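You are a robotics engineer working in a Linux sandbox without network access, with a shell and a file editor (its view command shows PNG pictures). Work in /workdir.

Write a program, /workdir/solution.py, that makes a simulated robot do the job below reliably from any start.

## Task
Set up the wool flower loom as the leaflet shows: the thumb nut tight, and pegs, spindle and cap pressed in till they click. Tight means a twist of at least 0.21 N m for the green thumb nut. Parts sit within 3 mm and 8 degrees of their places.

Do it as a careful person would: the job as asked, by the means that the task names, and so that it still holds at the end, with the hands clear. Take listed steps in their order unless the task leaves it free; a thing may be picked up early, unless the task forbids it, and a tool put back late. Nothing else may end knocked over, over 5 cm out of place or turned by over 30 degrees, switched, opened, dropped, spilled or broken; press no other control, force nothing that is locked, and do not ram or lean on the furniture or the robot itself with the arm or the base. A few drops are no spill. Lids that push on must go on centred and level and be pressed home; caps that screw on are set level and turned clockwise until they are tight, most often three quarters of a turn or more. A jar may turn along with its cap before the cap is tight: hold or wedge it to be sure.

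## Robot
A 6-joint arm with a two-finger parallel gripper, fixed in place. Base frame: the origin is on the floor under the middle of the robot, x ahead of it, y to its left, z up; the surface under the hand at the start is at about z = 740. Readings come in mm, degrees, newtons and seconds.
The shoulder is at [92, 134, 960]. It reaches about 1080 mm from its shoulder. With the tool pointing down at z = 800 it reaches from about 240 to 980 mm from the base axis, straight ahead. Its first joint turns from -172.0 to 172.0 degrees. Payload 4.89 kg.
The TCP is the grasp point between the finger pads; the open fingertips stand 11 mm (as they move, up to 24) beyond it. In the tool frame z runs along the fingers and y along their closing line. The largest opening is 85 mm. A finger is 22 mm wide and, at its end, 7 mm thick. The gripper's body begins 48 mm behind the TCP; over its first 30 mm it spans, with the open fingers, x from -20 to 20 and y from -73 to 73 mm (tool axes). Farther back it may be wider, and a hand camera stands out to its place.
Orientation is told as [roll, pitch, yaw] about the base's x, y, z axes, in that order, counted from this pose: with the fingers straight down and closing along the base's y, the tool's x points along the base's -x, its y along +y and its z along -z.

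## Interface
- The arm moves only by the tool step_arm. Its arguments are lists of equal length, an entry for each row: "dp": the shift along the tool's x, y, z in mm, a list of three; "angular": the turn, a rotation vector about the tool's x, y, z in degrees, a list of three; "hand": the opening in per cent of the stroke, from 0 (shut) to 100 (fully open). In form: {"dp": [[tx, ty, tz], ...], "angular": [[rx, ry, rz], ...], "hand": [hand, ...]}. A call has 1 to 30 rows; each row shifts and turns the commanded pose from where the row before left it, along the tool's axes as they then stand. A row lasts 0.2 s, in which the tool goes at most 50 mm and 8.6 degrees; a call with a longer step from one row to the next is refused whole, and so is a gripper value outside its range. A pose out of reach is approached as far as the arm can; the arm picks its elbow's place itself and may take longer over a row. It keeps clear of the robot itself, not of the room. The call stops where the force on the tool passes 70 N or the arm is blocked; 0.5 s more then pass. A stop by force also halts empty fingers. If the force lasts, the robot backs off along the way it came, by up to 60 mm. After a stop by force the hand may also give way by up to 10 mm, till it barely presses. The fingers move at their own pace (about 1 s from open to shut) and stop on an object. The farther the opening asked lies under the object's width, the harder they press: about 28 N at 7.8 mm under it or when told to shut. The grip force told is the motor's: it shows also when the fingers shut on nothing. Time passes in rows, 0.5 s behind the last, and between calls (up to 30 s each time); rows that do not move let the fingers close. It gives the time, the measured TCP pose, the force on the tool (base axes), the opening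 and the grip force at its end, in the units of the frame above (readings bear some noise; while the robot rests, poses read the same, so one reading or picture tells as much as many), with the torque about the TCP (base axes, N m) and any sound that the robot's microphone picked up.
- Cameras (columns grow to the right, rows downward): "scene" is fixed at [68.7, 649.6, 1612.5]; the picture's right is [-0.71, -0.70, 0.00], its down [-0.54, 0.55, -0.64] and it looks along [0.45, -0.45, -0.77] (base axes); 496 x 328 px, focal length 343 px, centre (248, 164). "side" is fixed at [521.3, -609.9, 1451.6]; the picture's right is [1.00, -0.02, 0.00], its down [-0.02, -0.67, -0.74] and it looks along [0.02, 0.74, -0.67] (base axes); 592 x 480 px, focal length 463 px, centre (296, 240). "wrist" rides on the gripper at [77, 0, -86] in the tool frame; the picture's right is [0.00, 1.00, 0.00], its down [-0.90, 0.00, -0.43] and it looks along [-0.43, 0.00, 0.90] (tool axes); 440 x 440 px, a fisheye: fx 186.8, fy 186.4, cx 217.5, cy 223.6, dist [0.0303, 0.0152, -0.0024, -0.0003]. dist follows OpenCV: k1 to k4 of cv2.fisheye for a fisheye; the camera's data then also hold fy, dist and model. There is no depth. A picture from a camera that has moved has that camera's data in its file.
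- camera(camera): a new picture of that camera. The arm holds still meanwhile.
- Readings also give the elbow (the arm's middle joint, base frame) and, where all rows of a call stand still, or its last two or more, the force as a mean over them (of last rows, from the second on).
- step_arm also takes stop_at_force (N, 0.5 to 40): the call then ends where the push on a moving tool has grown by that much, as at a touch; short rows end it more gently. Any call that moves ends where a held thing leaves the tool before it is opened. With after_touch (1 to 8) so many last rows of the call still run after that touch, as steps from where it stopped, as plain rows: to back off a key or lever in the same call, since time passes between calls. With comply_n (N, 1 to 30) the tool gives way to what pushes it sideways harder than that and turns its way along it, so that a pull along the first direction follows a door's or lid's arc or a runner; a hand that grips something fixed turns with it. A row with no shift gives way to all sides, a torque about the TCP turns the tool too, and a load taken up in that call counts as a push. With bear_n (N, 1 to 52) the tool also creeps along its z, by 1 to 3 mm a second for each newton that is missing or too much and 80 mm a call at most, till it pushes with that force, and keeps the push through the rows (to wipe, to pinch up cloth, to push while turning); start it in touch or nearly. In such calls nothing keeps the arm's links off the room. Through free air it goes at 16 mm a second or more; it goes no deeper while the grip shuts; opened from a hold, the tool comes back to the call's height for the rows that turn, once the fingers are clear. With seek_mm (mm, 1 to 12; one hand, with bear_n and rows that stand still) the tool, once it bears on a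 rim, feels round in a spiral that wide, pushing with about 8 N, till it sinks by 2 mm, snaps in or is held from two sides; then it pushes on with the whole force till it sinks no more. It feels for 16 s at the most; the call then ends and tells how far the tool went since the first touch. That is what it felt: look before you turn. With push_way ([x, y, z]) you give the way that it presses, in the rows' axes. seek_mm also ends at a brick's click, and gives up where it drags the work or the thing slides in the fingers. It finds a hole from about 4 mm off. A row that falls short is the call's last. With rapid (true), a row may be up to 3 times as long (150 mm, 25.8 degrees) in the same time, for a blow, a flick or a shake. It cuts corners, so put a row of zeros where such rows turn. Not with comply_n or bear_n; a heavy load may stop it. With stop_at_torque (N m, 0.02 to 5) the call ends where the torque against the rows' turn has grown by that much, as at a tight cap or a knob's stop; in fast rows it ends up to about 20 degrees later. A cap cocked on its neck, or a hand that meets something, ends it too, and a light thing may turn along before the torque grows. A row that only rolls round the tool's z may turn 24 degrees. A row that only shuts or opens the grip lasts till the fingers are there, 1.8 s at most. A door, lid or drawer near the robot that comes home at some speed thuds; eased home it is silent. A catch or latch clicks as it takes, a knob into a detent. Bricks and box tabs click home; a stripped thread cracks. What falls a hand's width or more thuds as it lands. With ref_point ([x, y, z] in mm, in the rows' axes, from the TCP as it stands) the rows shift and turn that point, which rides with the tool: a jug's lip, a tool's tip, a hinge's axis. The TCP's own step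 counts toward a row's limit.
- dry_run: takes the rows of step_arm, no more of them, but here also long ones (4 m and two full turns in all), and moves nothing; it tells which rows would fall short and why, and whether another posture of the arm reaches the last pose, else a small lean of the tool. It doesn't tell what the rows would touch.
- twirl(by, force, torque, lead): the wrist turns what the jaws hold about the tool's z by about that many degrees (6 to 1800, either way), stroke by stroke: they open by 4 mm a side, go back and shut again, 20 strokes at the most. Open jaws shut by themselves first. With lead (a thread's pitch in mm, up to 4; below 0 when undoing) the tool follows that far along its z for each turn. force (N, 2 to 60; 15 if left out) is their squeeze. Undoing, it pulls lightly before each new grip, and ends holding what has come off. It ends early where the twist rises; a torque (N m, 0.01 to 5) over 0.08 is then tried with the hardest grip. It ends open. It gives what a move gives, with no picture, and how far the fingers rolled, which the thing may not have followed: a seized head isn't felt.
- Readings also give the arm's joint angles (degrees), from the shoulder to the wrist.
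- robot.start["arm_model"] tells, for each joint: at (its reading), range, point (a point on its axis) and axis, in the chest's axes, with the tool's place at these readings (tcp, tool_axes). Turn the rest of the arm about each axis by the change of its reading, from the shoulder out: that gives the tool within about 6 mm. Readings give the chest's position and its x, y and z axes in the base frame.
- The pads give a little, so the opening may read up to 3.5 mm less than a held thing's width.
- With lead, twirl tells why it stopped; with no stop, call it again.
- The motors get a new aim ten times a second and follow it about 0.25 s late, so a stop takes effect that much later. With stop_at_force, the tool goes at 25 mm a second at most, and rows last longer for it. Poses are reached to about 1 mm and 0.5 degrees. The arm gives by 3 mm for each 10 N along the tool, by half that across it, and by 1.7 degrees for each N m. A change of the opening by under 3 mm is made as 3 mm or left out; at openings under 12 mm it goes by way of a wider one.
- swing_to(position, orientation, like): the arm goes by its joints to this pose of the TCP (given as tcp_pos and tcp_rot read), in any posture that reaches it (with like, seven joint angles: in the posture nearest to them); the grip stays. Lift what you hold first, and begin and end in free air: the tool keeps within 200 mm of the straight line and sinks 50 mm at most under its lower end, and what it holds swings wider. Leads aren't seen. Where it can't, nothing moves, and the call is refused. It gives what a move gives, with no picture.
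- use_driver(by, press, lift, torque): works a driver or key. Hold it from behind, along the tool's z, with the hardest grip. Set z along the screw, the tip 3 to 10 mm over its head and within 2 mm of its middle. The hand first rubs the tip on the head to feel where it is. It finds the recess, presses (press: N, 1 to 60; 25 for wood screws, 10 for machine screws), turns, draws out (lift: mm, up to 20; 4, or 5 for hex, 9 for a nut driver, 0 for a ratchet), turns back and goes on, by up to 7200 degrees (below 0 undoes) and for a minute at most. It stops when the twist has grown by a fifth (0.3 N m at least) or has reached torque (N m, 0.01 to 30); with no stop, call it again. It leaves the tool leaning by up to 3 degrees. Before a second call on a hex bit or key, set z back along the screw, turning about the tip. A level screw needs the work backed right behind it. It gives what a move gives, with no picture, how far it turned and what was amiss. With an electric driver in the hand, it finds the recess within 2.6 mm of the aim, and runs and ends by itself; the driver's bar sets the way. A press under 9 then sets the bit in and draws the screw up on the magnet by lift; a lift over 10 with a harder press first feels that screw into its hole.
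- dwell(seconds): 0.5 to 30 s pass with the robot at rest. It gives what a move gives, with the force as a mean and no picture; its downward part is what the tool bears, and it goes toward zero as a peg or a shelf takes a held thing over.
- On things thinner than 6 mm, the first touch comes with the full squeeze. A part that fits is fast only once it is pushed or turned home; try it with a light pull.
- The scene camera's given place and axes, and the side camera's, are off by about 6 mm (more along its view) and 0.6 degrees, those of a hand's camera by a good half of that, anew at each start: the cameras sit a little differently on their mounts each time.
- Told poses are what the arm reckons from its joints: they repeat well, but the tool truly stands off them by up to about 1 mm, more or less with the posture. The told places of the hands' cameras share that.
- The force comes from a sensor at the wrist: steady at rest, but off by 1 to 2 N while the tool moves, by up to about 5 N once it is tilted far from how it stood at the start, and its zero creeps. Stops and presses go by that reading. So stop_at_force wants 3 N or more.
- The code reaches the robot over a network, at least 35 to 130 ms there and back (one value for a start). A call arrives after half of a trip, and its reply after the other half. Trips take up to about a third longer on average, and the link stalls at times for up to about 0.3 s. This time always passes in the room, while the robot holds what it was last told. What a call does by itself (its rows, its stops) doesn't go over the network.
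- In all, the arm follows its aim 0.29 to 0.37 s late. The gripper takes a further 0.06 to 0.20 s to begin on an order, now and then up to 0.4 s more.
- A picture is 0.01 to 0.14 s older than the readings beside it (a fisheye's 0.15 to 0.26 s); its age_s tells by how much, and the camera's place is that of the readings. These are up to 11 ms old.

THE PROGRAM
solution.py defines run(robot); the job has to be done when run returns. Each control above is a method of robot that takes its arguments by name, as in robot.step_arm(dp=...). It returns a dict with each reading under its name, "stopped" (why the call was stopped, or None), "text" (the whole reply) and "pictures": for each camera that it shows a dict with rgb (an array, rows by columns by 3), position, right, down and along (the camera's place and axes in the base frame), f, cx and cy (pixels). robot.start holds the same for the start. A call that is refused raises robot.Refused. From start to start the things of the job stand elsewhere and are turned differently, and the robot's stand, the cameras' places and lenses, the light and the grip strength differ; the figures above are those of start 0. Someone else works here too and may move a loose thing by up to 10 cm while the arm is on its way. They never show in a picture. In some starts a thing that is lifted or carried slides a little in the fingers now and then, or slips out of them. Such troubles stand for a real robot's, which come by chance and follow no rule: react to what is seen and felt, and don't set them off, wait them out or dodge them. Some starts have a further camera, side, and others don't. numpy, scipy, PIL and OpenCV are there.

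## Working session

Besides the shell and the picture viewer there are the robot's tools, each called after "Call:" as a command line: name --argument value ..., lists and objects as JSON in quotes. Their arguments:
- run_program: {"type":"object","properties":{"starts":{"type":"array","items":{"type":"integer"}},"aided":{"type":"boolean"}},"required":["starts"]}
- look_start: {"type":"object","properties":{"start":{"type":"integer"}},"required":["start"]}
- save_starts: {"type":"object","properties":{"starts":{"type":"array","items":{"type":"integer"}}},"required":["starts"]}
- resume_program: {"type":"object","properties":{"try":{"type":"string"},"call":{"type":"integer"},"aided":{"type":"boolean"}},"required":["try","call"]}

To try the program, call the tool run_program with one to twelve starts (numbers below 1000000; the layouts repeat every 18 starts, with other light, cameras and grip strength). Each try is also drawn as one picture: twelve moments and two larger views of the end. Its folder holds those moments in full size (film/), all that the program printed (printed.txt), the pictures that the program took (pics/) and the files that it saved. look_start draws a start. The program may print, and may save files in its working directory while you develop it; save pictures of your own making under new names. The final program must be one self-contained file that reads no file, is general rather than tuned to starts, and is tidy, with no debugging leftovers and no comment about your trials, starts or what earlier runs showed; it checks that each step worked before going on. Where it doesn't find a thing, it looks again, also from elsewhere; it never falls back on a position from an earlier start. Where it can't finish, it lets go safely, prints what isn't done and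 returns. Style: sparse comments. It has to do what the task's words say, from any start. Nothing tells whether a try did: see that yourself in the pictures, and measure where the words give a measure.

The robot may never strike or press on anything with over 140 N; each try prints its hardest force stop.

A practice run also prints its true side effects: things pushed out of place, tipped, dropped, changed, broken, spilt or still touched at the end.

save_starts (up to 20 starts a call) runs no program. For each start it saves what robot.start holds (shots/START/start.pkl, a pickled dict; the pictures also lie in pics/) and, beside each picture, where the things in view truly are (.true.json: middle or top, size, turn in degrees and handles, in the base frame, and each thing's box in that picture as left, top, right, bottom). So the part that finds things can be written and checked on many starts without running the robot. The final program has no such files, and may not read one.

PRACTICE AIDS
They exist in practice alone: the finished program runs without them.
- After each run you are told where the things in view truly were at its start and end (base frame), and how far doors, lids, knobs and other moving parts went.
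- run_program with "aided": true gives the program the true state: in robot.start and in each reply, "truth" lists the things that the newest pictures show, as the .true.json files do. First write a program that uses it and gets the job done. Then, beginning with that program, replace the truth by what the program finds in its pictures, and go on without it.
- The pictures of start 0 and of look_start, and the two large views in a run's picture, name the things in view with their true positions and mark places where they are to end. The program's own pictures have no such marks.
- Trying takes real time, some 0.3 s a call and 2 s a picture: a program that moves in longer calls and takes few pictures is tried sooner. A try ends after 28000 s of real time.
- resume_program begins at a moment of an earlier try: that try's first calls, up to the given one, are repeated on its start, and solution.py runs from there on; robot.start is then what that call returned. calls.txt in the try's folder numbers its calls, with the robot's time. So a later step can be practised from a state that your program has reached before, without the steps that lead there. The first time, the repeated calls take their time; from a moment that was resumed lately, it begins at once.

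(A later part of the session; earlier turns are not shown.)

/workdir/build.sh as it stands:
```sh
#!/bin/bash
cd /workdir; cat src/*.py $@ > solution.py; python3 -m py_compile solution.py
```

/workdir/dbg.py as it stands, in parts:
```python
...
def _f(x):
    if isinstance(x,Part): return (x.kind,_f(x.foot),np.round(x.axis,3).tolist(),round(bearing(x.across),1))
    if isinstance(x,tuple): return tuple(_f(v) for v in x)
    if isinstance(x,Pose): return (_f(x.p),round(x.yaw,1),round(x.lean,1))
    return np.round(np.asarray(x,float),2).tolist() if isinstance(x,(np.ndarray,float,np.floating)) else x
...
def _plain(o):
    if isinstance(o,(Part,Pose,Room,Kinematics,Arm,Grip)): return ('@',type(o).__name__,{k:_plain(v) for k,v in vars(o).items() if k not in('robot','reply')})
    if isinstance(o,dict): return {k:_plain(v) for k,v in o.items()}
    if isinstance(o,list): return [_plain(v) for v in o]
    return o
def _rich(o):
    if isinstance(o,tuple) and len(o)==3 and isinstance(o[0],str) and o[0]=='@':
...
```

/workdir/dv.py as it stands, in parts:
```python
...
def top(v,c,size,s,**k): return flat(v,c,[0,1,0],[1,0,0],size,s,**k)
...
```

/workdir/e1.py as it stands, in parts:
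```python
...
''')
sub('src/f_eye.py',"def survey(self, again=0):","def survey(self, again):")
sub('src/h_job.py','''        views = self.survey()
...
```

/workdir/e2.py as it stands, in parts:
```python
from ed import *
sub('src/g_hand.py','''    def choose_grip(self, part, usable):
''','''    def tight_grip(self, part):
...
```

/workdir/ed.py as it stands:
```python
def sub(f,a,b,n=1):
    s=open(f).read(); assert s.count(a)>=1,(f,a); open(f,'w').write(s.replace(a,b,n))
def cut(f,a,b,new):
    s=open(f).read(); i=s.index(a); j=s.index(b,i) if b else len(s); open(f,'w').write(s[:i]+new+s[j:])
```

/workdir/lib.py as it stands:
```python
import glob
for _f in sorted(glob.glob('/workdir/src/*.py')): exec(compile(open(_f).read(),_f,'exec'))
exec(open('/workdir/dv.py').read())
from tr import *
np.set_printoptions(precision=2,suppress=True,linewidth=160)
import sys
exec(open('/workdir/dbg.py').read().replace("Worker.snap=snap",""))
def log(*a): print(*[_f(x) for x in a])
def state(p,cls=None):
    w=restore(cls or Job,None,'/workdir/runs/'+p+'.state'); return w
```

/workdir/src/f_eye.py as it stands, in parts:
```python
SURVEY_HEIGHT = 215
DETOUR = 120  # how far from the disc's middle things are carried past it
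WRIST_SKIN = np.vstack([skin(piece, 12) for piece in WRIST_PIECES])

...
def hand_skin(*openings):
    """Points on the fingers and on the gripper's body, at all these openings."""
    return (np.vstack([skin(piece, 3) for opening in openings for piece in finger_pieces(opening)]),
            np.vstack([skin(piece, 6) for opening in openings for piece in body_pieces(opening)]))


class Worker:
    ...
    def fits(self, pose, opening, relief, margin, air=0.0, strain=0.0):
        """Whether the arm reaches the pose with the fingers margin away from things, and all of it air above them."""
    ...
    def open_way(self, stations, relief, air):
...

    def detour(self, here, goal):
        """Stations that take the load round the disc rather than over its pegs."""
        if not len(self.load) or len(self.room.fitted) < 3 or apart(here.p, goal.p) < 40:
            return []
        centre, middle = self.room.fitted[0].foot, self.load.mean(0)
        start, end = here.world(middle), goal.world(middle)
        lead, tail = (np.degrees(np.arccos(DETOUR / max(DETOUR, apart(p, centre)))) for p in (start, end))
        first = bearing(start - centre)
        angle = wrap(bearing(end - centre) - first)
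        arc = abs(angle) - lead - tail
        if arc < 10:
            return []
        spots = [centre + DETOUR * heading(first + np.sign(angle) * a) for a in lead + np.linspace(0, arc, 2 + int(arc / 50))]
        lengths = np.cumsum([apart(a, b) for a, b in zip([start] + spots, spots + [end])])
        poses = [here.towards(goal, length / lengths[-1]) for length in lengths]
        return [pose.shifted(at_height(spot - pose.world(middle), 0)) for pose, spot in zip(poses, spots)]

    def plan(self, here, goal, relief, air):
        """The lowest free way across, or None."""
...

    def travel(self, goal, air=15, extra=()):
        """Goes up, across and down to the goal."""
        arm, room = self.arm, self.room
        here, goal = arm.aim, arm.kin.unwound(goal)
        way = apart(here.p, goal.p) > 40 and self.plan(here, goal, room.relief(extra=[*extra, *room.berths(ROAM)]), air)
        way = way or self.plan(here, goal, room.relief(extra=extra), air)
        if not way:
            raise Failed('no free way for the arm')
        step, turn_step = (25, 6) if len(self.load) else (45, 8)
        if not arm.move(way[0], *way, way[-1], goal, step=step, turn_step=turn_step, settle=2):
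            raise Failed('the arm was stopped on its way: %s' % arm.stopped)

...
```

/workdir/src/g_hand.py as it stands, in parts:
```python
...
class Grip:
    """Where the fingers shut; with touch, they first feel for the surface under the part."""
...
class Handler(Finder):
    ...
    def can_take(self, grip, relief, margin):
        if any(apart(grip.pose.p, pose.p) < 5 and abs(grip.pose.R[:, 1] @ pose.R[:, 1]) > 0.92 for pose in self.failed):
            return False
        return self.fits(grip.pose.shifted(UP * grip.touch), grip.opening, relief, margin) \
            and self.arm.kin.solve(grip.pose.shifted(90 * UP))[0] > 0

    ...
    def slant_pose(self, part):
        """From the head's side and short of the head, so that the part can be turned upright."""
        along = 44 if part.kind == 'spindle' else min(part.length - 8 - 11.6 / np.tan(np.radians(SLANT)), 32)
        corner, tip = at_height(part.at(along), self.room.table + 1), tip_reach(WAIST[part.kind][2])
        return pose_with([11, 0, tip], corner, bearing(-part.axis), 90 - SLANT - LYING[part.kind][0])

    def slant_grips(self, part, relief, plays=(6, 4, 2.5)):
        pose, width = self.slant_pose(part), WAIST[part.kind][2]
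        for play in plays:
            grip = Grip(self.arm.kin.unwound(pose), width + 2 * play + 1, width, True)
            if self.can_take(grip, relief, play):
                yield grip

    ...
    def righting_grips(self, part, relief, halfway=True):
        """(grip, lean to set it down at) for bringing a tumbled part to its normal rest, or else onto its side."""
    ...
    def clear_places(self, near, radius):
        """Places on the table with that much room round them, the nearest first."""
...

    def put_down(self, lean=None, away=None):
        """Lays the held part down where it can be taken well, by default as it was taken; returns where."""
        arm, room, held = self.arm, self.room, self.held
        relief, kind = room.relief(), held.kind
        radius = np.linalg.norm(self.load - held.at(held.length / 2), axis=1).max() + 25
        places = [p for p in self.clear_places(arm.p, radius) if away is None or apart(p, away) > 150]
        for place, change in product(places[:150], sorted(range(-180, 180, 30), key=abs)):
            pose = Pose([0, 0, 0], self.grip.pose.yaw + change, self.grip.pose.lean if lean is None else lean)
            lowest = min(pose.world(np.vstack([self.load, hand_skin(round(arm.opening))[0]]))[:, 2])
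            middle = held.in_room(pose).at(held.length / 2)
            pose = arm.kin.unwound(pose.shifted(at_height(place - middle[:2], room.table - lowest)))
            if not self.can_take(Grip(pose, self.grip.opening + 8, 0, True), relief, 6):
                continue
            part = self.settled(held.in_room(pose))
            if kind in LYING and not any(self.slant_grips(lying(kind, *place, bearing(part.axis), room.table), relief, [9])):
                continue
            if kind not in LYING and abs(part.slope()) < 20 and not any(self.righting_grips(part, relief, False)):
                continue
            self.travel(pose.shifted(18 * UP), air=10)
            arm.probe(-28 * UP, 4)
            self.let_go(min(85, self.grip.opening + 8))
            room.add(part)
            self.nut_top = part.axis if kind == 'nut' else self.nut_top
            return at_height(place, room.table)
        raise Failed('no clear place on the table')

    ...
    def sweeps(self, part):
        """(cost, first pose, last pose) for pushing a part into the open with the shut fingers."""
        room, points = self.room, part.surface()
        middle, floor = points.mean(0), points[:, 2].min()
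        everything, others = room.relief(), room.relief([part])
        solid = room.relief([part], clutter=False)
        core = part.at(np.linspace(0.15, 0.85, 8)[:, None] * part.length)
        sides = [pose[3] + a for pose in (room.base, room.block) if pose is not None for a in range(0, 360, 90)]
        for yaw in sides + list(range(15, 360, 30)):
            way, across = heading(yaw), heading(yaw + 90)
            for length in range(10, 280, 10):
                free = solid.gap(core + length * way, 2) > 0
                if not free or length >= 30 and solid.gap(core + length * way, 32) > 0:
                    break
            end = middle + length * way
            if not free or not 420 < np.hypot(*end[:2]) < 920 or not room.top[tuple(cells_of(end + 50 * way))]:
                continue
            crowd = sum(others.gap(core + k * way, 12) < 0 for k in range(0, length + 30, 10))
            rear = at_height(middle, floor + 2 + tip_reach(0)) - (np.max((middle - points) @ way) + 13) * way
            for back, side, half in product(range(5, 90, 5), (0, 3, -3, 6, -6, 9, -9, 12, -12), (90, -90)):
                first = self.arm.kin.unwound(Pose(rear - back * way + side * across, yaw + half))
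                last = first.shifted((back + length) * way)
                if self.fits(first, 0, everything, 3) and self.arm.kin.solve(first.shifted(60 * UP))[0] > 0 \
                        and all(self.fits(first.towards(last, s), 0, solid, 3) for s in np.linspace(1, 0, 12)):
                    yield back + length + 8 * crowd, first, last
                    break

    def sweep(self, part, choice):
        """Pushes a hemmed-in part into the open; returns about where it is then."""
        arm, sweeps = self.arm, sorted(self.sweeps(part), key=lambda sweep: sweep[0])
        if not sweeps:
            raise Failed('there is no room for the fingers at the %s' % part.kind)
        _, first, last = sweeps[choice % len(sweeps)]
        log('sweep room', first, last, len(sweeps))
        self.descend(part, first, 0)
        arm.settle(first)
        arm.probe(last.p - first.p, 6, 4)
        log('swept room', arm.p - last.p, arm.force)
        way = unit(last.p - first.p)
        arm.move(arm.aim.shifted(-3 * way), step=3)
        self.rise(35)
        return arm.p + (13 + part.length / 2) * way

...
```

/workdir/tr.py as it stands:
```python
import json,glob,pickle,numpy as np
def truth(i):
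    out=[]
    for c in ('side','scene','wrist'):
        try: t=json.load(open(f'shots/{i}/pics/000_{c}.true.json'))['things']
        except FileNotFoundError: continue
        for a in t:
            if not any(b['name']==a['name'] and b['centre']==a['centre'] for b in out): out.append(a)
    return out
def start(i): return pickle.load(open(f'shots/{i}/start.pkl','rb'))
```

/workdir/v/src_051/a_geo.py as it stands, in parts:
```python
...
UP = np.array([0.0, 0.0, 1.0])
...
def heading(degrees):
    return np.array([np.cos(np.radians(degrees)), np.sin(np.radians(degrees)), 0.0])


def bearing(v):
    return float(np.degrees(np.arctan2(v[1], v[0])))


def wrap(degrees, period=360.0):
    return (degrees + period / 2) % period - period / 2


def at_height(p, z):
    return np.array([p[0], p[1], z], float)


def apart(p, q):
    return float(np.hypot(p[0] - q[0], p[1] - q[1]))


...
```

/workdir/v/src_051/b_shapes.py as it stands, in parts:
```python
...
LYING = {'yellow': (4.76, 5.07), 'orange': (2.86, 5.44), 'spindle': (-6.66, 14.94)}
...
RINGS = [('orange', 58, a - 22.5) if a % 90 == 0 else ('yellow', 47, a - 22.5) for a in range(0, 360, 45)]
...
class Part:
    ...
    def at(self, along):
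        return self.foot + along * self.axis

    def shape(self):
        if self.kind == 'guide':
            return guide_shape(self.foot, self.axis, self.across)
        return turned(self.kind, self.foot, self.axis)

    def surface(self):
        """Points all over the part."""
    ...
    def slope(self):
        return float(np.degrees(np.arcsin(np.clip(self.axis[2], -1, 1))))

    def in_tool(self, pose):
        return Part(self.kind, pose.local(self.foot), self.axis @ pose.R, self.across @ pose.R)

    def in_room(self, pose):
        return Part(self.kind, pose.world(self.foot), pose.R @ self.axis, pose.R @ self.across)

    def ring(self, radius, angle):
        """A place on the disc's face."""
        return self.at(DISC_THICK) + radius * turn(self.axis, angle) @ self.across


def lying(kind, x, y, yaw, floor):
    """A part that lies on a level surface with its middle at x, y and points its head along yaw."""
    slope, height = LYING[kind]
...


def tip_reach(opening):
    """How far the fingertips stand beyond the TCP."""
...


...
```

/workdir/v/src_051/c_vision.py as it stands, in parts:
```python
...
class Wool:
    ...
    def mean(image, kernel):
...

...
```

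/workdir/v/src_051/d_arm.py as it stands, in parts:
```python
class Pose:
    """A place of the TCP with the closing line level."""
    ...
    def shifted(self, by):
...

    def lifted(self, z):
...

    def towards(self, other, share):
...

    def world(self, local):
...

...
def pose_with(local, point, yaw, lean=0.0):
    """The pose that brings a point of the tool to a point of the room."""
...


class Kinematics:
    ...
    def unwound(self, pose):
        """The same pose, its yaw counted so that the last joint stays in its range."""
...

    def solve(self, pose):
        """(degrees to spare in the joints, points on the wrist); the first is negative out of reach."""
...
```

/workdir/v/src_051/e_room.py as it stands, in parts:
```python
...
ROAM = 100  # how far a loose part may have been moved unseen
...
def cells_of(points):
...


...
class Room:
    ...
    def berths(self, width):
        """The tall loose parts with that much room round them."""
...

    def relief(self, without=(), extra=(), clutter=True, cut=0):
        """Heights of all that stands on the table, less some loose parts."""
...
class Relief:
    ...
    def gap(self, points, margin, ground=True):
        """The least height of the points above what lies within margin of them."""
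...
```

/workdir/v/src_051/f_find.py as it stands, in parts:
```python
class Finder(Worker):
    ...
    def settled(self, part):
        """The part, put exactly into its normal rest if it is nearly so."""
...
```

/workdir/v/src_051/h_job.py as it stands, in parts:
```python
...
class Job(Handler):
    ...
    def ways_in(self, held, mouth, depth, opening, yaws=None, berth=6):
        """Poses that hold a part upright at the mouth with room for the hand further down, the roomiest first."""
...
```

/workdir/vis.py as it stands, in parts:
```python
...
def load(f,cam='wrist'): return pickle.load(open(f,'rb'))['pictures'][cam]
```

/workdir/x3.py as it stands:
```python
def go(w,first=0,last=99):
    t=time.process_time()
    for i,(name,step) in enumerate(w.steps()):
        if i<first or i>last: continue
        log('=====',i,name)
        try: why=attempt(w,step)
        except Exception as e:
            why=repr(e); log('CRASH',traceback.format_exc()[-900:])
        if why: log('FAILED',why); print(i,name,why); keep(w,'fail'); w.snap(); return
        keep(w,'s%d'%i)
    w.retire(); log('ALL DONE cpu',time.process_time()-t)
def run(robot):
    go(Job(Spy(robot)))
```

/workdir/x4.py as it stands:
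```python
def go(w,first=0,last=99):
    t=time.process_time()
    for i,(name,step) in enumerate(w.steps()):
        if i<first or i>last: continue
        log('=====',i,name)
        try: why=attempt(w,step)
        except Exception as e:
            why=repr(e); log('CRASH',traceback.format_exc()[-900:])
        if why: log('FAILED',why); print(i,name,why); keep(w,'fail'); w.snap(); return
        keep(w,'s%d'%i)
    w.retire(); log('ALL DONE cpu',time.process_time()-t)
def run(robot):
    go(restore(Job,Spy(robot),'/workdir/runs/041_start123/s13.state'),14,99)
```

```bash
cd /workdir; python3 - <<'E'
from ed import *
sub('dbg.py',"    if isinstance(o,list): return [_plain(v) for v in o]\n","    if isinstance(o,list): return [_plain(v) for v in o]\n    if isinstance(o,tuple) and o and isinstance(o[0],Pose): return ()\n")
E
grep -h "\] way" runs/052_*/log.txt | awk '{print $3,$4,$5,$6}' | tr '\n' ';' | cut -c1-2500; echo; grep -n -E "FAULT|inspected|fetch" runs/052_start221/log.txt | tail -12 | cut -c1-200; python3 - <<'E'
import cv2,glob,numpy as np
fs=sorted(glob.glob('/workdir/runs/052_start221/pics/*_wrist.png'))[-5:-1]
ims=[cv2.resize(cv2.imread(f)[70:370,70:370],None,fx=1.4,fy=1.4,interpolation=cv2.INTER_CUBIC) for f in fs]
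cv2.imwrite('/workdir/pics/m221.png',np.hstack(ims))
E
```

```text
2 False 84.0 53.22;3 True 72.0 41.7;2 True 48.0 7.79;3 True 48.0 7.76;3 True 72.0 32.31;2 True 72.0 -2.31;3 False 72.0 41.19;3 True 72.0 41.39;3 True 24.0 15.27;4 True 36.0 -3.02;2 True 48.0 8.62;3 False 84.0 44.48;3 False 96.0 55.64;3 True 48.0 8.11;3 True 72.0 -3.15;2 True 72.0 -2.65;2 False 72.0 40.68;3 True 84.0 51.88;3 True 24.0 16.11;4 True 36.0 -3.95;2 True 84.0 43.94;3 False 84.0 44.12;3 True 48.0 7.94;3 True 72.0 -2.98;2 True 72.0 -3.46;4 False 72.0 41.48;2 True 48.0 8.24;4 False 96.0 56.36;3 True 60.0 31.46;2 True 84.0 44.27;3 True 72.0 -2.46;2 True 72.0 -2.71;2 False 72.0 42.03;2 True 84.0 53.82;3 False 84.0 44.09;2 True 24.0 8.08;3 True 72.0 43.51;2 True 72.0 -2.71;2 True 60.0 29.23;2 True 72.0 40.81;3 True 84.0 52.88;2 True 60.0 29.59;2 True 48.0 8.12;2 True 72.0 31.78;3 True 72.0 32.42;2 True 84.0 43.85;3 True 72.0 -2.25;

346:[590] inspected ('guide', [641.46, 89.06, 745.5], [0.995, -0.065, 0.07], -95.1) 0.78 [682.0, 86.55, 743.9]
347:[590] fetch ('guide', [641.46, 89.06, 747.0], [0.995, -0.065, 0.07], -95.1) False None None
353:[590] FAULT there is no room for the fingers at the guide 
361:[602] inspected ('guide', [641.19, 89.33, 745.6], [0.996, -0.067, 0.054], -95.0) 0.78 [681.91, 86.58, 743.9]
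362:[602] fetch ('guide', [641.19, 89.33, 747.1], [0.996, -0.067, 0.054], -95.0) False None None
368:[602] FAULT there is no room for the fingers at the guide 
376:[614] inspected ('guide', [641.31, 89.38, 745.94], [0.996, -0.069, 0.059], -95.2) 0.78 [682.31, 86.55, 743.9]
377:[614] fetch ('guide', [641.31, 89.38, 747.44], [0.996, -0.069, 0.059], -95.2) False None None
383:[614] FAULT there is no room for the fingers at the guide 
391:[626] inspected ('guide', [641.36, 89.03, 745.99], [0.996, -0.066, 0.064], -95.0) 0.78 [681.53, 86.45, 743.9]
392:[626] fetch ('guide', [641.36, 89.03, 747.49], [0.996, -0.066, 0.064], -95.0) False None None
398:[626] FAULT there is no room for the fingers at the guide 
```

View /workdir/pics/m221.png

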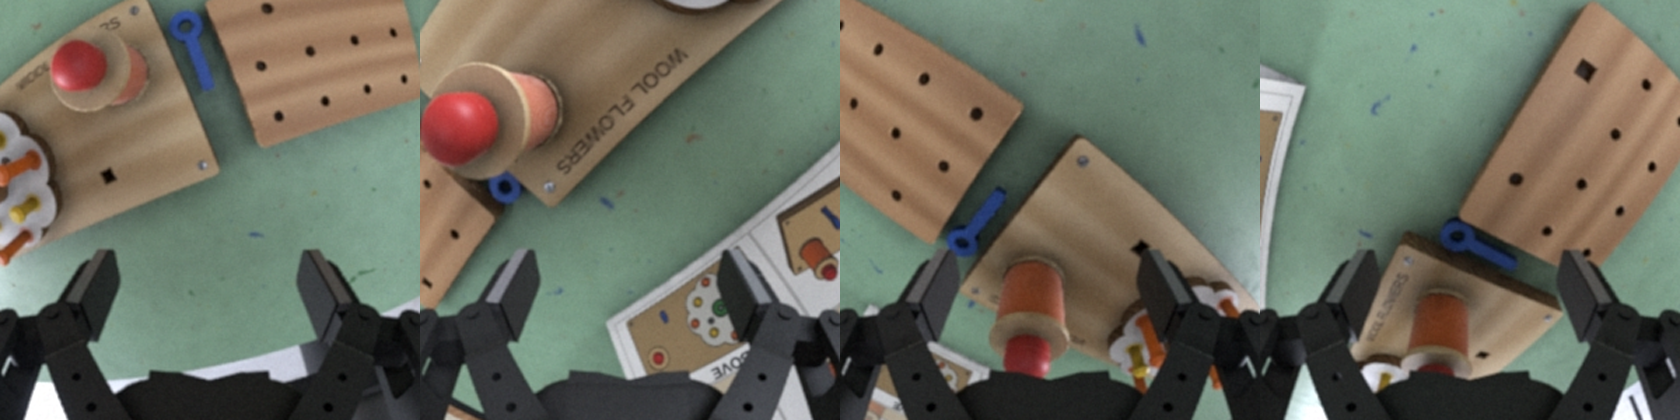

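```bash
cd /workdir; cat > t13.py <<'E'
from lib import *
w=state('052_start221/fail'); room=w.room; w.failed=()
part=room.big['guide']; print(_f(part),room.base,room.block,room.leaflet)
points=part.surface(); middle,floor=points.mean(0),points[:,2].min(); print(middle,floor)
everything,others=room.relief(),room.relief([part]); solid=room.relief([part],clutter=False)
core=part.at(np.linspace(0.15,0.85,8)[:,None]*part.length)
def why(pose,opening,relief,margin):
    spare,wrist=w.arm.kin.solve(pose); fingers,body=hand_skin(opening); wide=max(margin,4)
    return np.round([spare,relief.gap(pose.world(fingers),margin,False),relief.gap(pose.world(body),wide),relief.gap(pose.world(WRIST_SKIN),wide+4),relief.gap(wrist,50)-60])
for yaw in (room.base[3],room.base[3]+180):
    way,across=heading(yaw),heading(yaw+90)
    for length in range(10,280,10):
        free=solid.gap(core+length*way,2)>0
        if not free or length>=30 and solid.gap(core+length*way,32)>0: break
    end=middle+length*way
    print(yaw,length,free,end,room.top[tuple(cells_of(end+50*way))])
    rear=at_height(middle,floor+2+tip_reach(0))-(np.max((middle-points)@way)+13)*way
    for side in (0,3,-3):
      for half in (90,-90):
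        first=w.arm.kin.unwound(Pose(rear-10*way+side*across,yaw+half)); last=first.shifted((10+length)*way)
        print(side,half,why(first,0,everything,3),np.min([why(first.towards(last,s),0,solid,3) for s in np.linspace(1,0,12)],0))
E
python3 t13.py
```

```text
Traceback (most recent call last):
  File "/workdir/t13.py", line 3, in <module>
    part=room.big['guide']; print(_f(part),room.base,room.block,room.leaflet)
                                  ^^
NameError: name '_f' is not defined
```

```bash
cd /workdir; sed -i 's/print(_f(part),/print(part.foot,part.axis,/' t13.py; python3 t13.py
```

```text
[641.36  89.03 747.49] [ 1.   -0.07  0.06] [654.54 249.64 761.9   -0.12] [644.45 -18.09 759.9   -0.13] [857.5 245.  739.9  -2. ]
[688.77  85.87 750.52] 736.9742726360162
-0.1194568597876959 150 False [838.77  85.56 750.52] True
0 90 [  29. 1000.   15.   35.  117.] [  29. 1000.   15.   -1.   96.]
0 -90 [  29. 1000.   15.   35.  117.] [  29. 1000.   15.   -3.   96.]
3 90 [  29. 1000.   15.   35.  102.] [  29. 1000.   15.   -1.   96.]
3 -90 [  29. 1000.   15.   35.  102.] [  29. 1000.   15.   -3.   96.]
-3 90 [  29. 1000.   15.   35.  117.] [  29. 1000.   15.   -1.   96.]
-3 -90 [  29. 1000.   15.   35.  117.] [  29. 1000.   15.   -3.   96.]
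179.8805431402123 160 True [528.77  86.21 750.52] True
0 90 [  50. 1000.   15.   35.   96.] [  20. 1000.   15.   -3.   96.]
0 -90 [  50. 1000.   15.   35.   96.] [  20. 1000.   15.   -1.   96.]
3 90 [  50. 1000.   15.   35.   96.] [  20. 1000.   15.   -3.   96.]
3 -90 [  50. 1000.   15.   35.   96.] [  20. 1000.   15.   -1.   96.]
-3 90 [  50. 1000.   15.   17.   96.] [  20. 1000.   15.   -3.   96.]
-3 -90 [  50. 1000.   15.   17.   96.] [  20. 1000.   15.   -1.   96.]
```

```bash
cd /workdir; cat > t14.py <<'E'
from lib import *
import lib,random,collections
lib.log=lambda *a:None
rng=random.Random(1)
order=sorted(RINGS,key=lambda r:r[0]=='orange')
res=collections.Counter()
for run in ('052_start202','052_start203','052_start223','052_start224','045_start140','045_start141'):
  for k in range(3,10):
    w=state('%s/s%d'%(run,k)); room=w.room; kind,r,a=order[k-2]
    mouth=room.fitted[0].ring(r,a)
    spots=room.spots(kind)
    for trial in range(2):
        if not spots: continue
        p=rng.choice(spots)
        part=lying(kind,p[0],p[1],bearing(p)+rng.uniform(-120,120),room.table)
        g=w.arm.kin.unwound(w.slant_pose(part))
        if w.arm.kin.solve(g)[0]<0: continue
        w.held=part.in_tool(g); w.load=np.vstack(w.held.shape()+[w.held.foot]); w.arm.opening=11.5
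        goal=next(w.ways_in(w.held,mouth,4 if kind=='yellow' else 11,22),None)
        if goal is None: continue
        goal=goal.shifted(14*UP); here=g.shifted(40*UP)
        relief=room.relief(extra=room.berths(ROAM))
        d=w.detour(here,goal)
        if not d: res['none']+=1; continue
        way=w.plan(here,goal,relief,12) or w.plan(here,goal,room.relief(),12)
        ok=way is not None and len(way)==len(d)+2 and apart(way[1].p,d[0].p)<1
        res[ok]+=1
        if not ok:
            z=max(here.p[2],goal.p[2])+80; out=[]
            st=[s.lifted(z) for s in [here,*d,goal]]
            for a_,b_ in zip(st,st[1:]):
                for s in (0,.5,1):
                    pose=a_.towards(b_,s); spare,wrist=w.arm.kin.solve(pose); f,b=hand_skin(12)
                    out.append([spare+4,relief.gap(pose.world(f),12)-12,relief.gap(pose.world(b),12)-12,relief.gap(pose.world(WRIST_SKIN),16)-12,relief.gap(wrist,50)-60])
            print(run,k,kind,a,round(here.yaw),round(goal.yaw),np.round(np.min(out,0)),way and round(way[1].p[2]-goal.p[2]))
print(res)
E
python3 t14.py
```

```text
052_start202 3 yellow 112.5 -159 98 [-14.  45.  77.  76. 134.] None
052_start202 3 yellow 112.5 114 98 [-14.  45.  81.  98. 196.] 47
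052_start202 8 orange 157.5 -68 100 [-14.  70.  94.  81. 204.] 50
052_start203 3 yellow 112.5 -125 76 [-14.  45.  84.  83. 165.] 47
052_start203 7 orange 67.5 95 -42 [-14.  54.  79.  34.  32.] 50
052_start223 3 yellow 112.5 -109 102 [-14.  45.  71.  81. 183.] 47
052_start223 3 yellow 112.5 -170 102 [-14.  45.  71.  87. 152.] 47
052_start223 7 orange 67.5 181 -40 [-14.  73. 103.  64.  42.] 50
052_start223 8 orange 157.5 -112 100 [-14.  97. 129. 150. 212.] 38
045_start140 3 yellow 112.5 -159 89 [-14.  45.  71.  38. 105.] 47
045_start140 3 yellow 112.5 -82 89 [-14.  45.  71.  60. 103.] 47
045_start140 9 orange 247.5 144 151 [ 9. 81. 97. -2. 62.] 86
045_start141 3 yellow 112.5 150 58 [ 10.  88.  93. -52.  33.] 143
Counter({True: 26, 'none': 22, False: 13})
```

```bash
cd /workdir; python3 - <<'E'
from ed import *
cut('src/f_eye.py','    def detour(self','    def travel(self','''    def detour(self, here, goal, radius):
        """Stations that take the load round the disc rather than over its pegs."""
        if not len(self.load) or len(self.room.fitted) < 3 or apart(here.p, goal.p) < 40:
            return []
        centre, middle = self.room.fitted[0].foot, self.load.mean(0)
        start, end = here.world(middle), goal.world(middle)
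        lead, tail = (np.degrees(np.arccos(radius / max(radius, apart(p, centre)))) for p in (start, end))
        first = bearing(start - centre)
        angle = wrap(bearing(end - centre) - first)
        arc = abs(angle) - lead - tail
        if arc < 5:
            return []
        spots = [centre + radius * heading(first + np.sign(angle) * a) for a in lead + np.linspace(0, arc, 2 + int(arc / 40))]
        lengths = np.cumsum([apart(a, b) for a, b in zip([start] + spots, spots + [end])])
        poses = [here.towards(goal, length / lengths[-1]) for length in lengths]
        return [pose.shifted(at_height(spot - pose.world(middle), 0)) for pose, spot in zip(poses, spots)]

    def plan(self, here, goal, relief, air):
        """The lowest free way across, or None."""
        middle, (low, high) = here.towards(goal, 0.5), sorted([here.p[2], goal.p[2]])
        radius = np.hypot(*middle.p[:2])
        inner = Pose(middle.p * np.clip(radius, 560, 780) / radius, middle.yaw)
        direct = [[], [inner], [Pose(inner.p, here.yaw), Pose(inner.p, goal.yaw)]]
        detours = filter(None, (self.detour(here, goal, width) for width in (120, 95, 75)))
        ways = [(z, detour) for detour in detours for z in np.arange(low, high + 75, 12)]
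        ways += product(np.arange(low, max(high, self.room.table + 330) + 12, 12), direct)
        for z, stations in ways:
            way = [here.lifted(max(z, here.p[2])), *(s.lifted(z) for s in stations), goal.lifted(max(z, goal.p[2]))]
            if self.open_way(way, relief, air):
                log('way', len(stations), not any(stations is s for s in direct), z - low, z - high) if len(self.load) else 0
                return way
        return None

''')
sub('src/f_eye.py','DETOUR = 120  # how far from the disc\'s middle things are carried past it\n','')
cut('src/g_hand.py','            rear = at_height(middle, floor + 2','    def sweep(self','''            rear = at_height(middle, max(floor, room.table) + 2) - (np.max((middle - points) @ way) + 13) * way
            for lean, back, side, half in product((0, 14), range(5, 90, 5), (0, 3, -3, 6, -6, 9, -9, 12, -12), (90, -90)):
                tips = rear - back * way + side * across + 11 * np.sin(np.radians(lean)) * UP
                first = self.arm.kin.unwound(pose_with([0, 0, tip_reach(0)], tips, yaw + half, lean))
                last = first.shifted((back + length) * way)
                if self.fits(first, 0, everything, 3) and self.arm.kin.solve(first.shifted(60 * UP))[0] > 0 \\
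                        and all(self.fits(first.towards(last, s), 0, solid, 3) for s in np.linspace(1, 0, 12)):
                    yield back + length + 8 * crowd, first, last
                    break

''')
E
sed -i 's/d=w.detour(here,goal)/d=w.detour(here,goal,120)/; s/ok=way is not None.*/ok=way is not None and next((W for W in (120,95,75) if w.detour(here,goal,W) and apart(way[1].p,w.detour(here,goal,W)[0].p)<1),0 if w.detour(here,goal,75) else -1)/' t14.py; time python3 t14.py; cat > t13.py <<'E'
from lib import *
import time
w=state('052_start221/fail'); room=w.room; w.failed=()
part=room.big['guide']; t=time.time()
for c,a,b in w.sweeps(part): print(c,a.p,a.yaw,a.lean,b.p)
print(time.time()-t)
E
python3 t13.py
```

```text
052_start202 3 yellow 112.5 -159 98 [-14.  45.  77.  55. 104.] None
052_start202 8 orange 157.5 -68 100 [-14.  70.  94.  81. 204.] 50
052_start203 3 yellow 112.5 -125 76 [-14.  45.  84.  83. 135.] 47
052_start223 3 yellow 112.5 -109 102 [-14.  45.  71.  81. 183.] 47
052_start223 3 yellow 112.5 -170 102 [-14.  45.  71.  87. 152.] 47
052_start223 7 orange 67.5 181 -40 [-14.  73. 103.  64.  42.] 50
052_start223 8 orange 157.5 -112 100 [-14.  97. 129. 144. 209.] 38
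045_start140 3 yellow 112.5 -159 89 [-14.  45.  71.  33.  75.] 47
045_start140 3 yellow 112.5 -82 89 [-14.  45.  71.  60. 103.] 47
045_start140 9 orange 247.5 144 151 [ 9. 81. 97. -2. 62.] 86
045_start141 3 yellow 112.5 150 58 [ 10.  88.  93. -52.  33.] 143
Counter({120: 28, 'none': 20, False: 11, 75: 1, 95: 1})
165 [728.67  80.01 767.75] 89.8805431402123 14.0 [563.67  80.35 767.75]
165 [728.67  80.   767.75] 89.87138543773047 14.0 [563.67  80.37 767.75]
1.0684716701507568
real	0m10.418s
user	0m10.226s
sys	0m0.433s
```

```bash
cd /workdir; python3 - <<'E'
from ed import *
sub('src/f_eye.py','''    def detour(self, here, goal, radius):
        """Stations that take the load round the disc rather than over its pegs."""''','''    def detour(self, here, goal, radius, turned):
        """Stations that take the load round the disc rather than over its pegs; turned is the share of turning done before."""''')
sub('src/f_eye.py','here.towards(goal, length / lengths[-1])','here.towards(goal, max(turned, length / lengths[-1]))')
sub('src/f_eye.py','(self.detour(here, goal, width) for width in (120, 95, 75))','(self.detour(here, goal, *how) for how in product((120, 90), (0, 1)))')
E
sed -i 's/d=w.detour(here,goal,120)/d=w.detour(here,goal,120,0)/; s/ok=way is not None.*/ok=way is not None and next((W for W in product((120,90),(0,1)) if w.detour(here,goal,*W) and apart(way[1].p,w.detour(here,goal,*W)[0].p)<0.01),0)/' t14.py; time python3 t14.py
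```

```text
052_start202 3 yellow 112.5 -159 98 [-14.  45.  77.  55. 104.] None
052_start202 3 yellow 112.5 114 98 [-14.  45.  81.  98. 196.] 47
052_start202 8 orange 157.5 -68 100 [-14.  70.  94.  81. 204.] 50
052_start203 3 yellow 112.5 -125 76 [-14.  45.  84.  83. 135.] 47
052_start223 3 yellow 112.5 -109 102 [-14.  45.  71.  81. 183.] 47
052_start223 3 yellow 112.5 -170 102 [-14.  45.  71.  87. 152.] 47
052_start223 8 orange 157.5 -112 100 [-14.  97. 129. 144. 209.] 38
045_start140 3 yellow 112.5 -159 89 [-14.  45.  71.  33.  75.] 47
045_start140 3 yellow 112.5 -82 89 [-14.  45.  71.  60. 103.] 47
045_start140 9 orange 247.5 144 151 [ 9. 81. 97. -2. 62.] 86
045_start141 3 yellow 112.5 150 58 [ 10.  88.  93. -52.  33.] 143
Counter({(120, 0): 28, 'none': 20, False: 11, (90, 0): 1, (90, 1): 1})
real	0m10.959s
user	0m10.724s
sys	0m0.444s
```

```bash
cd /workdir; python3 - <<'E'
from ed import *
cut('src/f_eye.py','    def detour(self','    def plan(self','''    def detours(self, here, goal):
        """Stations that take the load round the disc rather than over its pegs: the short way, then the long way."""
        if not len(self.load) or len(self.room.fitted) < 3 or apart(here.p, goal.p) < 40:
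            return
        centre, middle = self.room.fitted[0].foot, self.load.mean(0)
        start, end = here.world(middle), goal.world(middle)
        first = bearing(start - centre)
        short = wrap(bearing(end - centre) - first)
        for angle, radius in product((short, short - np.copysign(360, short)), (120, 90)):
            lead, tail = (np.degrees(np.arccos(radius / max(radius, apart(p, centre)))) for p in (start, end))
            arc = abs(angle) - lead - tail
            if not 5 < arc < 190:
                return
            bearings = first + np.sign(angle) * (lead + np.linspace(0, arc, 2 + int(arc / 40)))
            spots = [centre + radius * heading(a) for a in bearings]
            lengths = np.cumsum([apart(a, b) for a, b in zip([start] + spots, spots + [end])])
            poses = [here.towards(goal, length / lengths[-1]) for length in lengths]
            yield [pose.shifted(at_height(spot - pose.world(middle), 0)) for pose, spot in zip(poses, spots)]

''')
sub('src/f_eye.py','''        detours = filter(None, (self.detour(here, goal, *how) for how in product((120, 90), (0, 1))))
        ways = [(z, detour) for detour in detours for z in''','''        ways = [(z, detour) for detour in self.detours(here, goal) for z in''')
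E
sed -i 's/d=w.detour(here,goal,120,0)/D=list(w.detours(here,goal)); d=D and D[0]/; s/ok=way is not None.*/ok=way is not None and next((i+1 for i,W in enumerate(D) if apart(way[1].p,W[0].p)<0.01),0)/' t14.py; time python3 t14.py
```

```text
052_start202 3 yellow 112.5 -159 98 [-14.  45.  77.  55. 104.] None
052_start202 3 yellow 112.5 114 98 [-14.  45.  81.  98. 196.] 47
052_start202 8 orange 157.5 -68 100 [-14.  70.  94.  81. 204.] 50
052_start203 3 yellow 112.5 -125 76 [-14.  45.  84.  83. 135.] 47
052_start223 3 yellow 112.5 -109 102 [-14.  45.  71.  81. 183.] 47
052_start223 3 yellow 112.5 -170 102 [-14.  45.  71.  87. 152.] 47
052_start223 7 orange 67.5 181 -40 [-14.  73. 103.  64.  42.] 50
052_start223 8 orange 157.5 -112 100 [-14.  97. 129. 144. 209.] 38
045_start140 3 yellow 112.5 -159 89 [-14.  45.  71.  33.  75.] 47
045_start140 3 yellow 112.5 -82 89 [-14.  45.  71.  60. 103.] 47
045_start140 9 orange 247.5 144 151 [ 9. 81. 97. -2. 62.] 86
045_start141 3 yellow 112.5 150 58 [ 10.  88.  93. -52.  33.] 143
Counter({1: 28, 'none': 20, False: 12, 2: 1})
real	0m9.979s
user	0m9.824s
sys	0m0.428s
```

```bash
cd /workdir; python3 - <<'E'
from ed import *
cut('src/f_eye.py','    def detours(self','            spots = [centre','''    def detours(self, here, goal):
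        """Stations that take the load round the disc rather than over its pegs, on ever closer ways."""
        if not len(self.load) or len(self.room.fitted) < 3 or apart(here.p, goal.p) < 40:
            return
        centre, middle = self.room.fitted[0].foot, self.load.mean(0)
        start, end = here.world(middle), goal.world(middle)
        first = bearing(start - centre)
        short = wrap(bearing(end - centre) - first)
        for (radius, cut), angle in product(((120, 0), (95, 45)), (short, short - np.copysign(360, short))):
            lead, tail = (np.degrees(np.arccos(radius / max(radius, apart(p, centre)))) for p in (start, end))
            arc = abs(angle) - lead - max(tail, cut)
            if abs(short) < lead + max(tail, cut) + 5 or arc > 170:
                continue
            bearings = first + np.sign(angle) * (lead + np.linspace(0, arc, 2 + int(arc / 40)))
''')
E
time python3 t14.py
```

```text
052_start202 3 yellow 112.5 -159 98 [-14.  45.  77.  55. 104.] None
052_start202 3 yellow 112.5 114 98 [-14.  45.  81.  98. 196.] 47
052_start203 3 yellow 112.5 -125 76 [-14.  45.  84.  83. 135.] 47
052_start203 7 orange 67.5 95 -42 [-14.  54.  79.  34.  32.] 50
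052_start223 3 yellow 112.5 -109 102 [-14.  45.  71.  81. 183.] 47
052_start223 3 yellow 112.5 -170 102 [-14.  45.  71.  87. 152.] 47
052_start223 7 orange 67.5 181 -40 [-14.  73. 103.  64.  42.] 50
045_start140 3 yellow 112.5 -159 89 [-14.  45.  71.  33.  75.] 47
045_start140 3 yellow 112.5 -82 89 [-14.  45.  71.  60. 103.] 47
045_start140 9 orange 247.5 144 151 [ 9. 81. 97. -2. 62.] 86
045_start141 3 yellow 112.5 150 58 [ 10.  88.  93. -52.  33.] 143
Counter({1: 28, 'none': 20, False: 11, 3: 1, 4: 1})
real	0m9.814s
user	0m9.722s
sys	0m0.375s
```

```bash
cd /workdir; python3 - <<'E'
from ed import *
cut('src/f_eye.py','    def detours(self','    def plan(self','''    def detours(self, here, goal):
        """Stations that take the load round the disc rather than over its pegs: a wide way and a close one."""
        if not len(self.load) or len(self.room.fitted) < 3 or apart(here.p, goal.p) < 40:
            return
        centre, middle = self.room.fitted[0].foot, self.load.mean(0)
        start, end = here.world(middle), goal.world(middle)
        first = bearing(start - centre)
        angle = wrap(bearing(end - centre) - first)
        for radius, cut in ((120, 0), (95, 45)):
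            lead, tail = (np.degrees(np.arccos(radius / max(radius, apart(p, centre)))) for p in (start, end))
            arc = abs(angle) - lead - max(tail, cut)
            if arc < 5:
                return
            bearings = first + np.sign(angle) * (lead + np.linspace(0, arc, 2 + int(arc / 40)))
            spots = [centre + radius * heading(a) for a in bearings]
            lengths = np.cumsum([apart(a, b) for a, b in zip([start] + spots, spots + [end])])
            poses = [here.towards(goal, length / lengths[-1]) for length in lengths]
            yield [pose.shifted(at_height(spot - pose.world(middle), 0)) for pose, spot in zip(poses, spots)]

''')
E
python3 t14.py | tail -1; cat res.sh; ./res.sh 052_start221 s13 14; grep -n "FORCED" runs/052_start221/log.txt | tail -1; tail -3 runs/052_start221/calls.txt; grep STATE runs/052_start221/log.txt | tail -2
```

```text
Counter({1: 28, 'none': 20, False: 13})
#!/bin/bash
# res.sh run state first [last]
cd /workdir; sed '/^def run/,$d' x3.py > x4.py
cat >> x4.py <<F
def run(robot):
    go(restore(Job,Spy(robot),'/workdir/runs/$1/$2.state'),$3,${4:-99})
F
./build.sh dbg.py x4.py; grep "STATE $2 " runs/$1/log.txt
[529] STATE s13 call 529
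293:[541] FAULT the arm was stopped on its way: FORCED DROP at [620.0, 160.0, 867.0] 
625 1656.5 s step_arm
626 1656.7 s camera
627 1676.7 s camera
[529] STATE s13 call 529
[626] STATE fail call 626
```

```bash
cd /workdir; ./res.sh 052_start221 fail 14
```

```text
[626] STATE fail call 626
```

Call:
resume_program --try "052_start221" --call 625

```text
start 221: the program ran to its end; ended at 2016 s after 51 calls; force stops 0; side effects: loom guide is still touched; picture: runs/053_start221/film.png
truly, at the start (base frame, mm): white petal disc middle [802.0, 575.0, 755.0], turned 59.0 degrees; orange wool bobbin middle [506.0, 691.0, 770.0], turned 73.0 degrees; blue yarn guide middle [687.0, -60.0, 782.0], turned -90.0 degrees; green thumb nut middle [489.0, 415.0, 748.0], turned 140.0 degrees; orange loom peg middle [749.0, 276.0, 747.0], turned 92.0 degrees; orange loom peg middle [567.0, -114.0, 747.0], turned -16.0 degrees; orange loom peg middle [773.0, 138.0, 747.0], turned 112.0 degrees; orange loom peg middle [697.0, -117.0, 747.0], turned -72.0 degrees; yellow loom peg middle [558.0, -71.0, 747.0], turned 153.0 degrees; yellow loom peg middle [582.0, -238.0, 747.0], turned 172.0 degrees; yellow loom peg middle [770.0, 15.0, 747.0], turned -51.0 degrees; wooden spindle middle [538.0, 134.0, 750.0], turned 118.0 degrees; red spindle cap middle [684.0, -166.0, 750.0], turned -167.0 degrees; peg block middle [645.0, -18.0, 750.0], turned -90.0 degrees
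truly, at the end (base frame, mm): white petal disc middle [655.0, 305.0, 777.0], turned -90.0 degrees; orange wool bobbin middle [680.0, 145.0, 797.0], turned 28.0 degrees; blue yarn guide middle [632.0, 86.0, 880.0], turned 179.0 degrees; green thumb nut middle [655.0, 305.0, 800.0], turned 109.0 degrees; orange loom peg middle [655.0, 247.0, 793.0], turned -101.0 degrees; orange loom peg middle [713.0, 305.0, 793.0], turned -53.0 degrees; orange loom peg middle [597.0, 305.0, 793.0], turned 164.0 degrees; orange loom peg middle [655.0, 363.0, 793.0], turned 63.0 degrees; yellow loom peg middle [688.0, 339.0, 785.0], turned 64.0 degrees; yellow loom peg middle [622.0, 272.0, 785.0], turned -79.0 degrees; yellow loom peg middle [622.0, 339.0, 785.0], turned 84.0 degrees; yellow loom peg middle [688.0, 272.0, 785.0], turned -72.0 degrees; wooden spindle middle [680.0, 145.0, 794.0], turned 21.0 degrees; red spindle cap middle [680.0, 145.0, 839.0], turned -137.0 degrees; peg block middle [645.0, -18.0, 750.0], turned -90.0 degrees; leaflet middle [951.0, 243.0, 873.0], turned -91.0 degrees
Setback: no clear place on the table.
Setback: no clear place on the table.
Setback: no clear place on the table.
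Setback: no clear place on the table.
Setback: no clear place on the table.
Setback: no clear place on the table.
Setback: no clear place on the table.
Setback: no clear place on the table.
14 the guide no clear place on the table
```

```bash
cd /workdir; grep -v -E "snap|poses" runs/053_start221/log.txt | cut -c1-220 | head -30
```

```text
[626] ===== 14 the guide
[628] hole [609.43, 194.73, 761.9] [609.57, 194.69, 761.9]
[636] inspected ('guide', [641.32, 89.36, 745.54], [0.995, -0.072, 0.066], -95.5) 0.78 [681.9, 86.51, 743.9]
[636] fetch ('guide', [641.32, 89.36, 747.04], [0.995, -0.072, 0.066], -95.5) False None None
[636] not found yellow 0.0 [675.65, 86.88, 739.9] 65
[636] not found orange 0.0 [675.65, 86.88, 739.9] 65
[636] not found spindle 0.0 [675.65, 86.88, 739.9] 65
[636] not found nut -0.04 [675.65, 86.88, 739.9] 65
[636] not found cap -0.01 [675.65, 86.88, 739.9] 65
[636] sweep room ([728.62, 80.09, 767.75], 89.9, 14.0) ([563.62, 80.44, 767.75], 89.9, 14.0) 2
[638] still guide [0.0, -0.5] 0.43
[642] swept room [113.88, -1.24, 1.05] [-0.7, -0.8, 4.4]
[652] inspected ('guide', [598.02, 89.67, 747.02], [0.997, -0.071, 0.025], -95.0) 0.79 [637.83, 87.27, 743.9]
[652] fetch ('guide', [598.02, 89.67, 748.52], [0.997, -0.071, 0.025], -95.0) False None (95.0, 0.0, 81.91, 69.91)
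[654] still guide [-1.0, 0.0] 0.63
[658] touch [0.12, 0.52, -1.58]
[661] gripped guide 69.91 69.1 25.9 [0.12, 0.52, 3.42]
[662] FAULT no clear place on the table 
[664] FAULT no clear place on the table 
[666] FAULT no clear place on the table 
[668] FAULT no clear place on the table 
[670] FAULT no clear place on the table 
[672] FAULT no clear place on the table 
[674] FAULT no clear place on the table 
[676] FAULT no clear place on the table 
[676] FAILED no clear place on the table
[676] STATE fail call 676
```

```bash
cd /workdir; cat > t13.py <<'E'
from lib import *
import collections
w=state('053_start221/fail'); room=w.room; arm=w.arm; held=w.held; self=w
relief,kind=room.relief(),held.kind
radius=np.linalg.norm(self.load-held.at(held.length/2),axis=1).max()+25
places=self.clear_places(arm.p,radius); print(radius,len(places),self.grip.opening,self.grip.pose.yaw,self.grip.pose.lean,arm.opening,w.failed)
c=collections.Counter()
for place,change in product(places[:20],sorted(range(-180,180,30),key=abs)):
    pose=Pose([0,0,0],self.grip.pose.yaw+change,self.grip.pose.lean)
    lowest=min(pose.world(np.vstack([self.load,hand_skin(round(arm.opening))[0]]))[:,2])
    middle=held.in_room(pose).at(held.length/2)
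    pose=arm.kin.unwound(pose.shifted(at_height(place-middle[:2],room.table-lowest)))
    if not self.can_take(Grip(pose,self.grip.opening+8,0,True),relief,6): c['take']+=1; continue
    part=self.settled(held.in_room(pose))
    c[any(self.righting_grips(part,relief,False))]+=1
print(c,part.foot,part.axis,part.across,part.surface()[:,2].min())
E
python3 t13.py; grep -n "^\[64[0-2]\]" runs/053_start221/replies.txt | cut -c1-600
```

```text
60.217183305880674 355 81.91133280101494 90.9005235969148 0.30000091382488603 69.1 ()
Counter({False: 195, 'take': 45}) [534.4  237.55 752.22] [-1.    0.07  0.03] [0.07 0.84 0.53] 739.9
14:[640] step_arm {} 3 0.0 | time_s: 1703.2 | tcp_pos: [728.1, 79.8, 766.9] | tcp_rot: [0.0, -14.6, 89.8] | wrist_force: [-0.2, 0.2, 0.8] | mean force: [-0.11, 0.01, 0.73] | wrist_torque: [-0.06, 0.0, 0.0] | opening: 0.0 | finger_force: 20.8 | joint angles: [-10.0, 40.7, 0.0, 94.2, 132.3, 75.6, -100.1] | elbow: [333.9, -41.0, 1281.9] | joints allow a turn about the tool's z of: [270.0, -70.0] | chest position: [-0.1, 0.3, 960.0] | chest axes: [[1.0, 0.0, 0.0], [0.0, 1.0, 0.0], [0.0, 0.0, 1.0]]
15:[641] step_arm {} 2 0.0 | time_s: 1704.4 | tcp_pos: [729.0, 80.4, 766.9] | tcp_rot: [0.0, -14.6, 89.8] | wrist_force: [-0.3, -0.1, 0.8] | wrist_torque: [-0.03, -0.02, -0.01] | opening: 0.0 | finger_force: 21.4 | joint angles: [-9.9, 40.8, 0.0, 94.1, 132.3, 75.6, -100.1] | elbow: [335.2, -40.9, 1281.9] | joints allow a turn about the tool's z of: [270.0, -70.0] | chest position: [-0.1, 0.3, 960.0] | chest axes: [[1.0, 0.0, 0.0], [0.0, 1.0, 0.0], [0.0, 0.0, 1.0]]
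16:[642] step_arm {'stop_at_force': 6} 30 0.0 | time_s: 1708.1 | tcp_pos: [677.5, 79.2, 768.8] | tcp_rot: [0.1, -14.5, 89.8] | wrist_force: [-0.7, -0.8, 4.4] | wrist_torque: [-0.15, 0.03, 0.0] | opening: 0.0 | finger_force: 20.9 | joint angles: [-10.8, 35.7, 0.0, 103.6, 136.4, 75.7, -101.0] | elbow: [304.9, -40.0, 1304.9] | joints allow a turn about the tool's z of: [270.0, -70.0] | chest position: [-0.2, 0.3, 960.0] | chest axes: [[1.0, 0.0, 0.0001], [0.0, 1.0, 0.0], [-0.0001, 0.0, 1.0]] | stopped in row 15: the force on the tool changed by as much as was asked; the commanded pose now lies on
```

```bash
cd /workdir; python3 - <<'E'
from ed import *
cut('src/g_hand.py','    def put_down(self','            self.travel(pose.shifted(18 * UP), air=10)','''    def handy(self, part, relief):
        """Whether a part that lies there could be taken well."""
        if part.kind in LYING:
            part = lying(part.kind, *part.at(part.length / 2)[:2], bearing(part.axis), self.room.table)
            return any(self.slant_grips(part, relief, [9]))
        return abs(part.slope()) > 20 or any(self.righting_grips(part, relief, False))

    def put_down(self, lean=None, away=None):
        """Lays the held part down where it can be taken well, by default as it was taken; returns where."""
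        arm, room, held = self.arm, self.room, self.held
        relief = room.relief()
        radius = np.linalg.norm(self.load - held.at(held.length / 2), axis=1).max() + 25
        places = [p for p in self.clear_places(arm.p, radius) if away is None or apart(p, away) > 150]
        for choosy, place, change in product((True, False), places[:150], sorted(range(-180, 180, 30), key=abs)):
            pose = Pose([0, 0, 0], self.grip.pose.yaw + change, self.grip.pose.lean if lean is None else lean)
            lowest = min(pose.world(np.vstack([self.load, hand_skin(round(arm.opening))[0]]))[:, 2])
            middle = held.in_room(pose).at(held.length / 2)
            pose = arm.kin.unwound(pose.shifted(at_height(place - middle[:2], room.table - lowest)))
            if not self.can_take(Grip(pose, self.grip.opening + 8, 0, True), relief, 6):
                continue
            part = self.settled(held.in_room(pose))
            if choosy and not self.handy(part, relief):
                continue
''')
sub('src/g_hand.py',"self.nut_top = part.axis if kind == 'nut' else self.nut_top","self.nut_top = part.axis if part.kind == 'nut' else self.nut_top")
E
./res.sh 052_start221 fail 14
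```

```text
[626] STATE fail call 626
```

Call:
resume_program --try "052_start221" --call 625

```text
start 221: the program ran to its end; ended at 1930 s after 92 calls; force stops 0; side effects: none; picture: runs/054_start221/film.png
truly, at the start (base frame, mm): white petal disc middle [802.0, 575.0, 755.0], turned 59.0 degrees; orange wool bobbin middle [506.0, 691.0, 770.0], turned 73.0 degrees; blue yarn guide middle [687.0, -60.0, 782.0], turned -90.0 degrees; green thumb nut middle [489.0, 415.0, 748.0], turned 140.0 degrees; orange loom peg middle [749.0, 276.0, 747.0], turned 92.0 degrees; orange loom peg middle [567.0, -114.0, 747.0], turned -16.0 degrees; orange loom peg middle [773.0, 138.0, 747.0], turned 112.0 degrees; orange loom peg middle [697.0, -117.0, 747.0], turned -72.0 degrees; yellow loom peg middle [558.0, -71.0, 747.0], turned 153.0 degrees; yellow loom peg middle [582.0, -238.0, 747.0], turned 172.0 degrees; yellow loom peg middle [770.0, 15.0, 747.0], turned -51.0 degrees; wooden spindle middle [538.0, 134.0, 750.0], turned 118.0 degrees; red spindle cap middle [684.0, -166.0, 750.0], turned -167.0 degrees; peg block middle [645.0, -18.0, 750.0], turned -90.0 degrees
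truly, at the end (base frame, mm): white petal disc middle [655.0, 305.0, 777.0], turned -90.0 degrees; orange wool bobbin middle [680.0, 145.0, 797.0], turned 28.0 degrees; blue yarn guide middle [610.0, 195.0, 782.0], turned -90.0 degrees; green thumb nut middle [655.0, 305.0, 800.0], turned 109.0 degrees; orange loom peg middle [655.0, 247.0, 793.0], turned -101.0 degrees; orange loom peg middle [713.0, 305.0, 793.0], turned -53.0 degrees; orange loom peg middle [597.0, 305.0, 793.0], turned 164.0 degrees; orange loom peg middle [655.0, 363.0, 793.0], turned 63.0 degrees; yellow loom peg middle [688.0, 339.0, 785.0], turned 64.0 degrees; yellow loom peg middle [622.0, 272.0, 785.0], turned -79.0 degrees; yellow loom peg middle [622.0, 339.0, 785.0], turned 84.0 degrees; yellow loom peg middle [688.0, 272.0, 785.0], turned -72.0 degrees; red spindle cap middle [680.0, 145.0, 839.0], turned -137.0 degrees; peg block middle [645.0, -18.0, 750.0], turned -90.0 degrees; leaflet middle [951.0, 243.0, 873.0], turned -91.0 degrees
```

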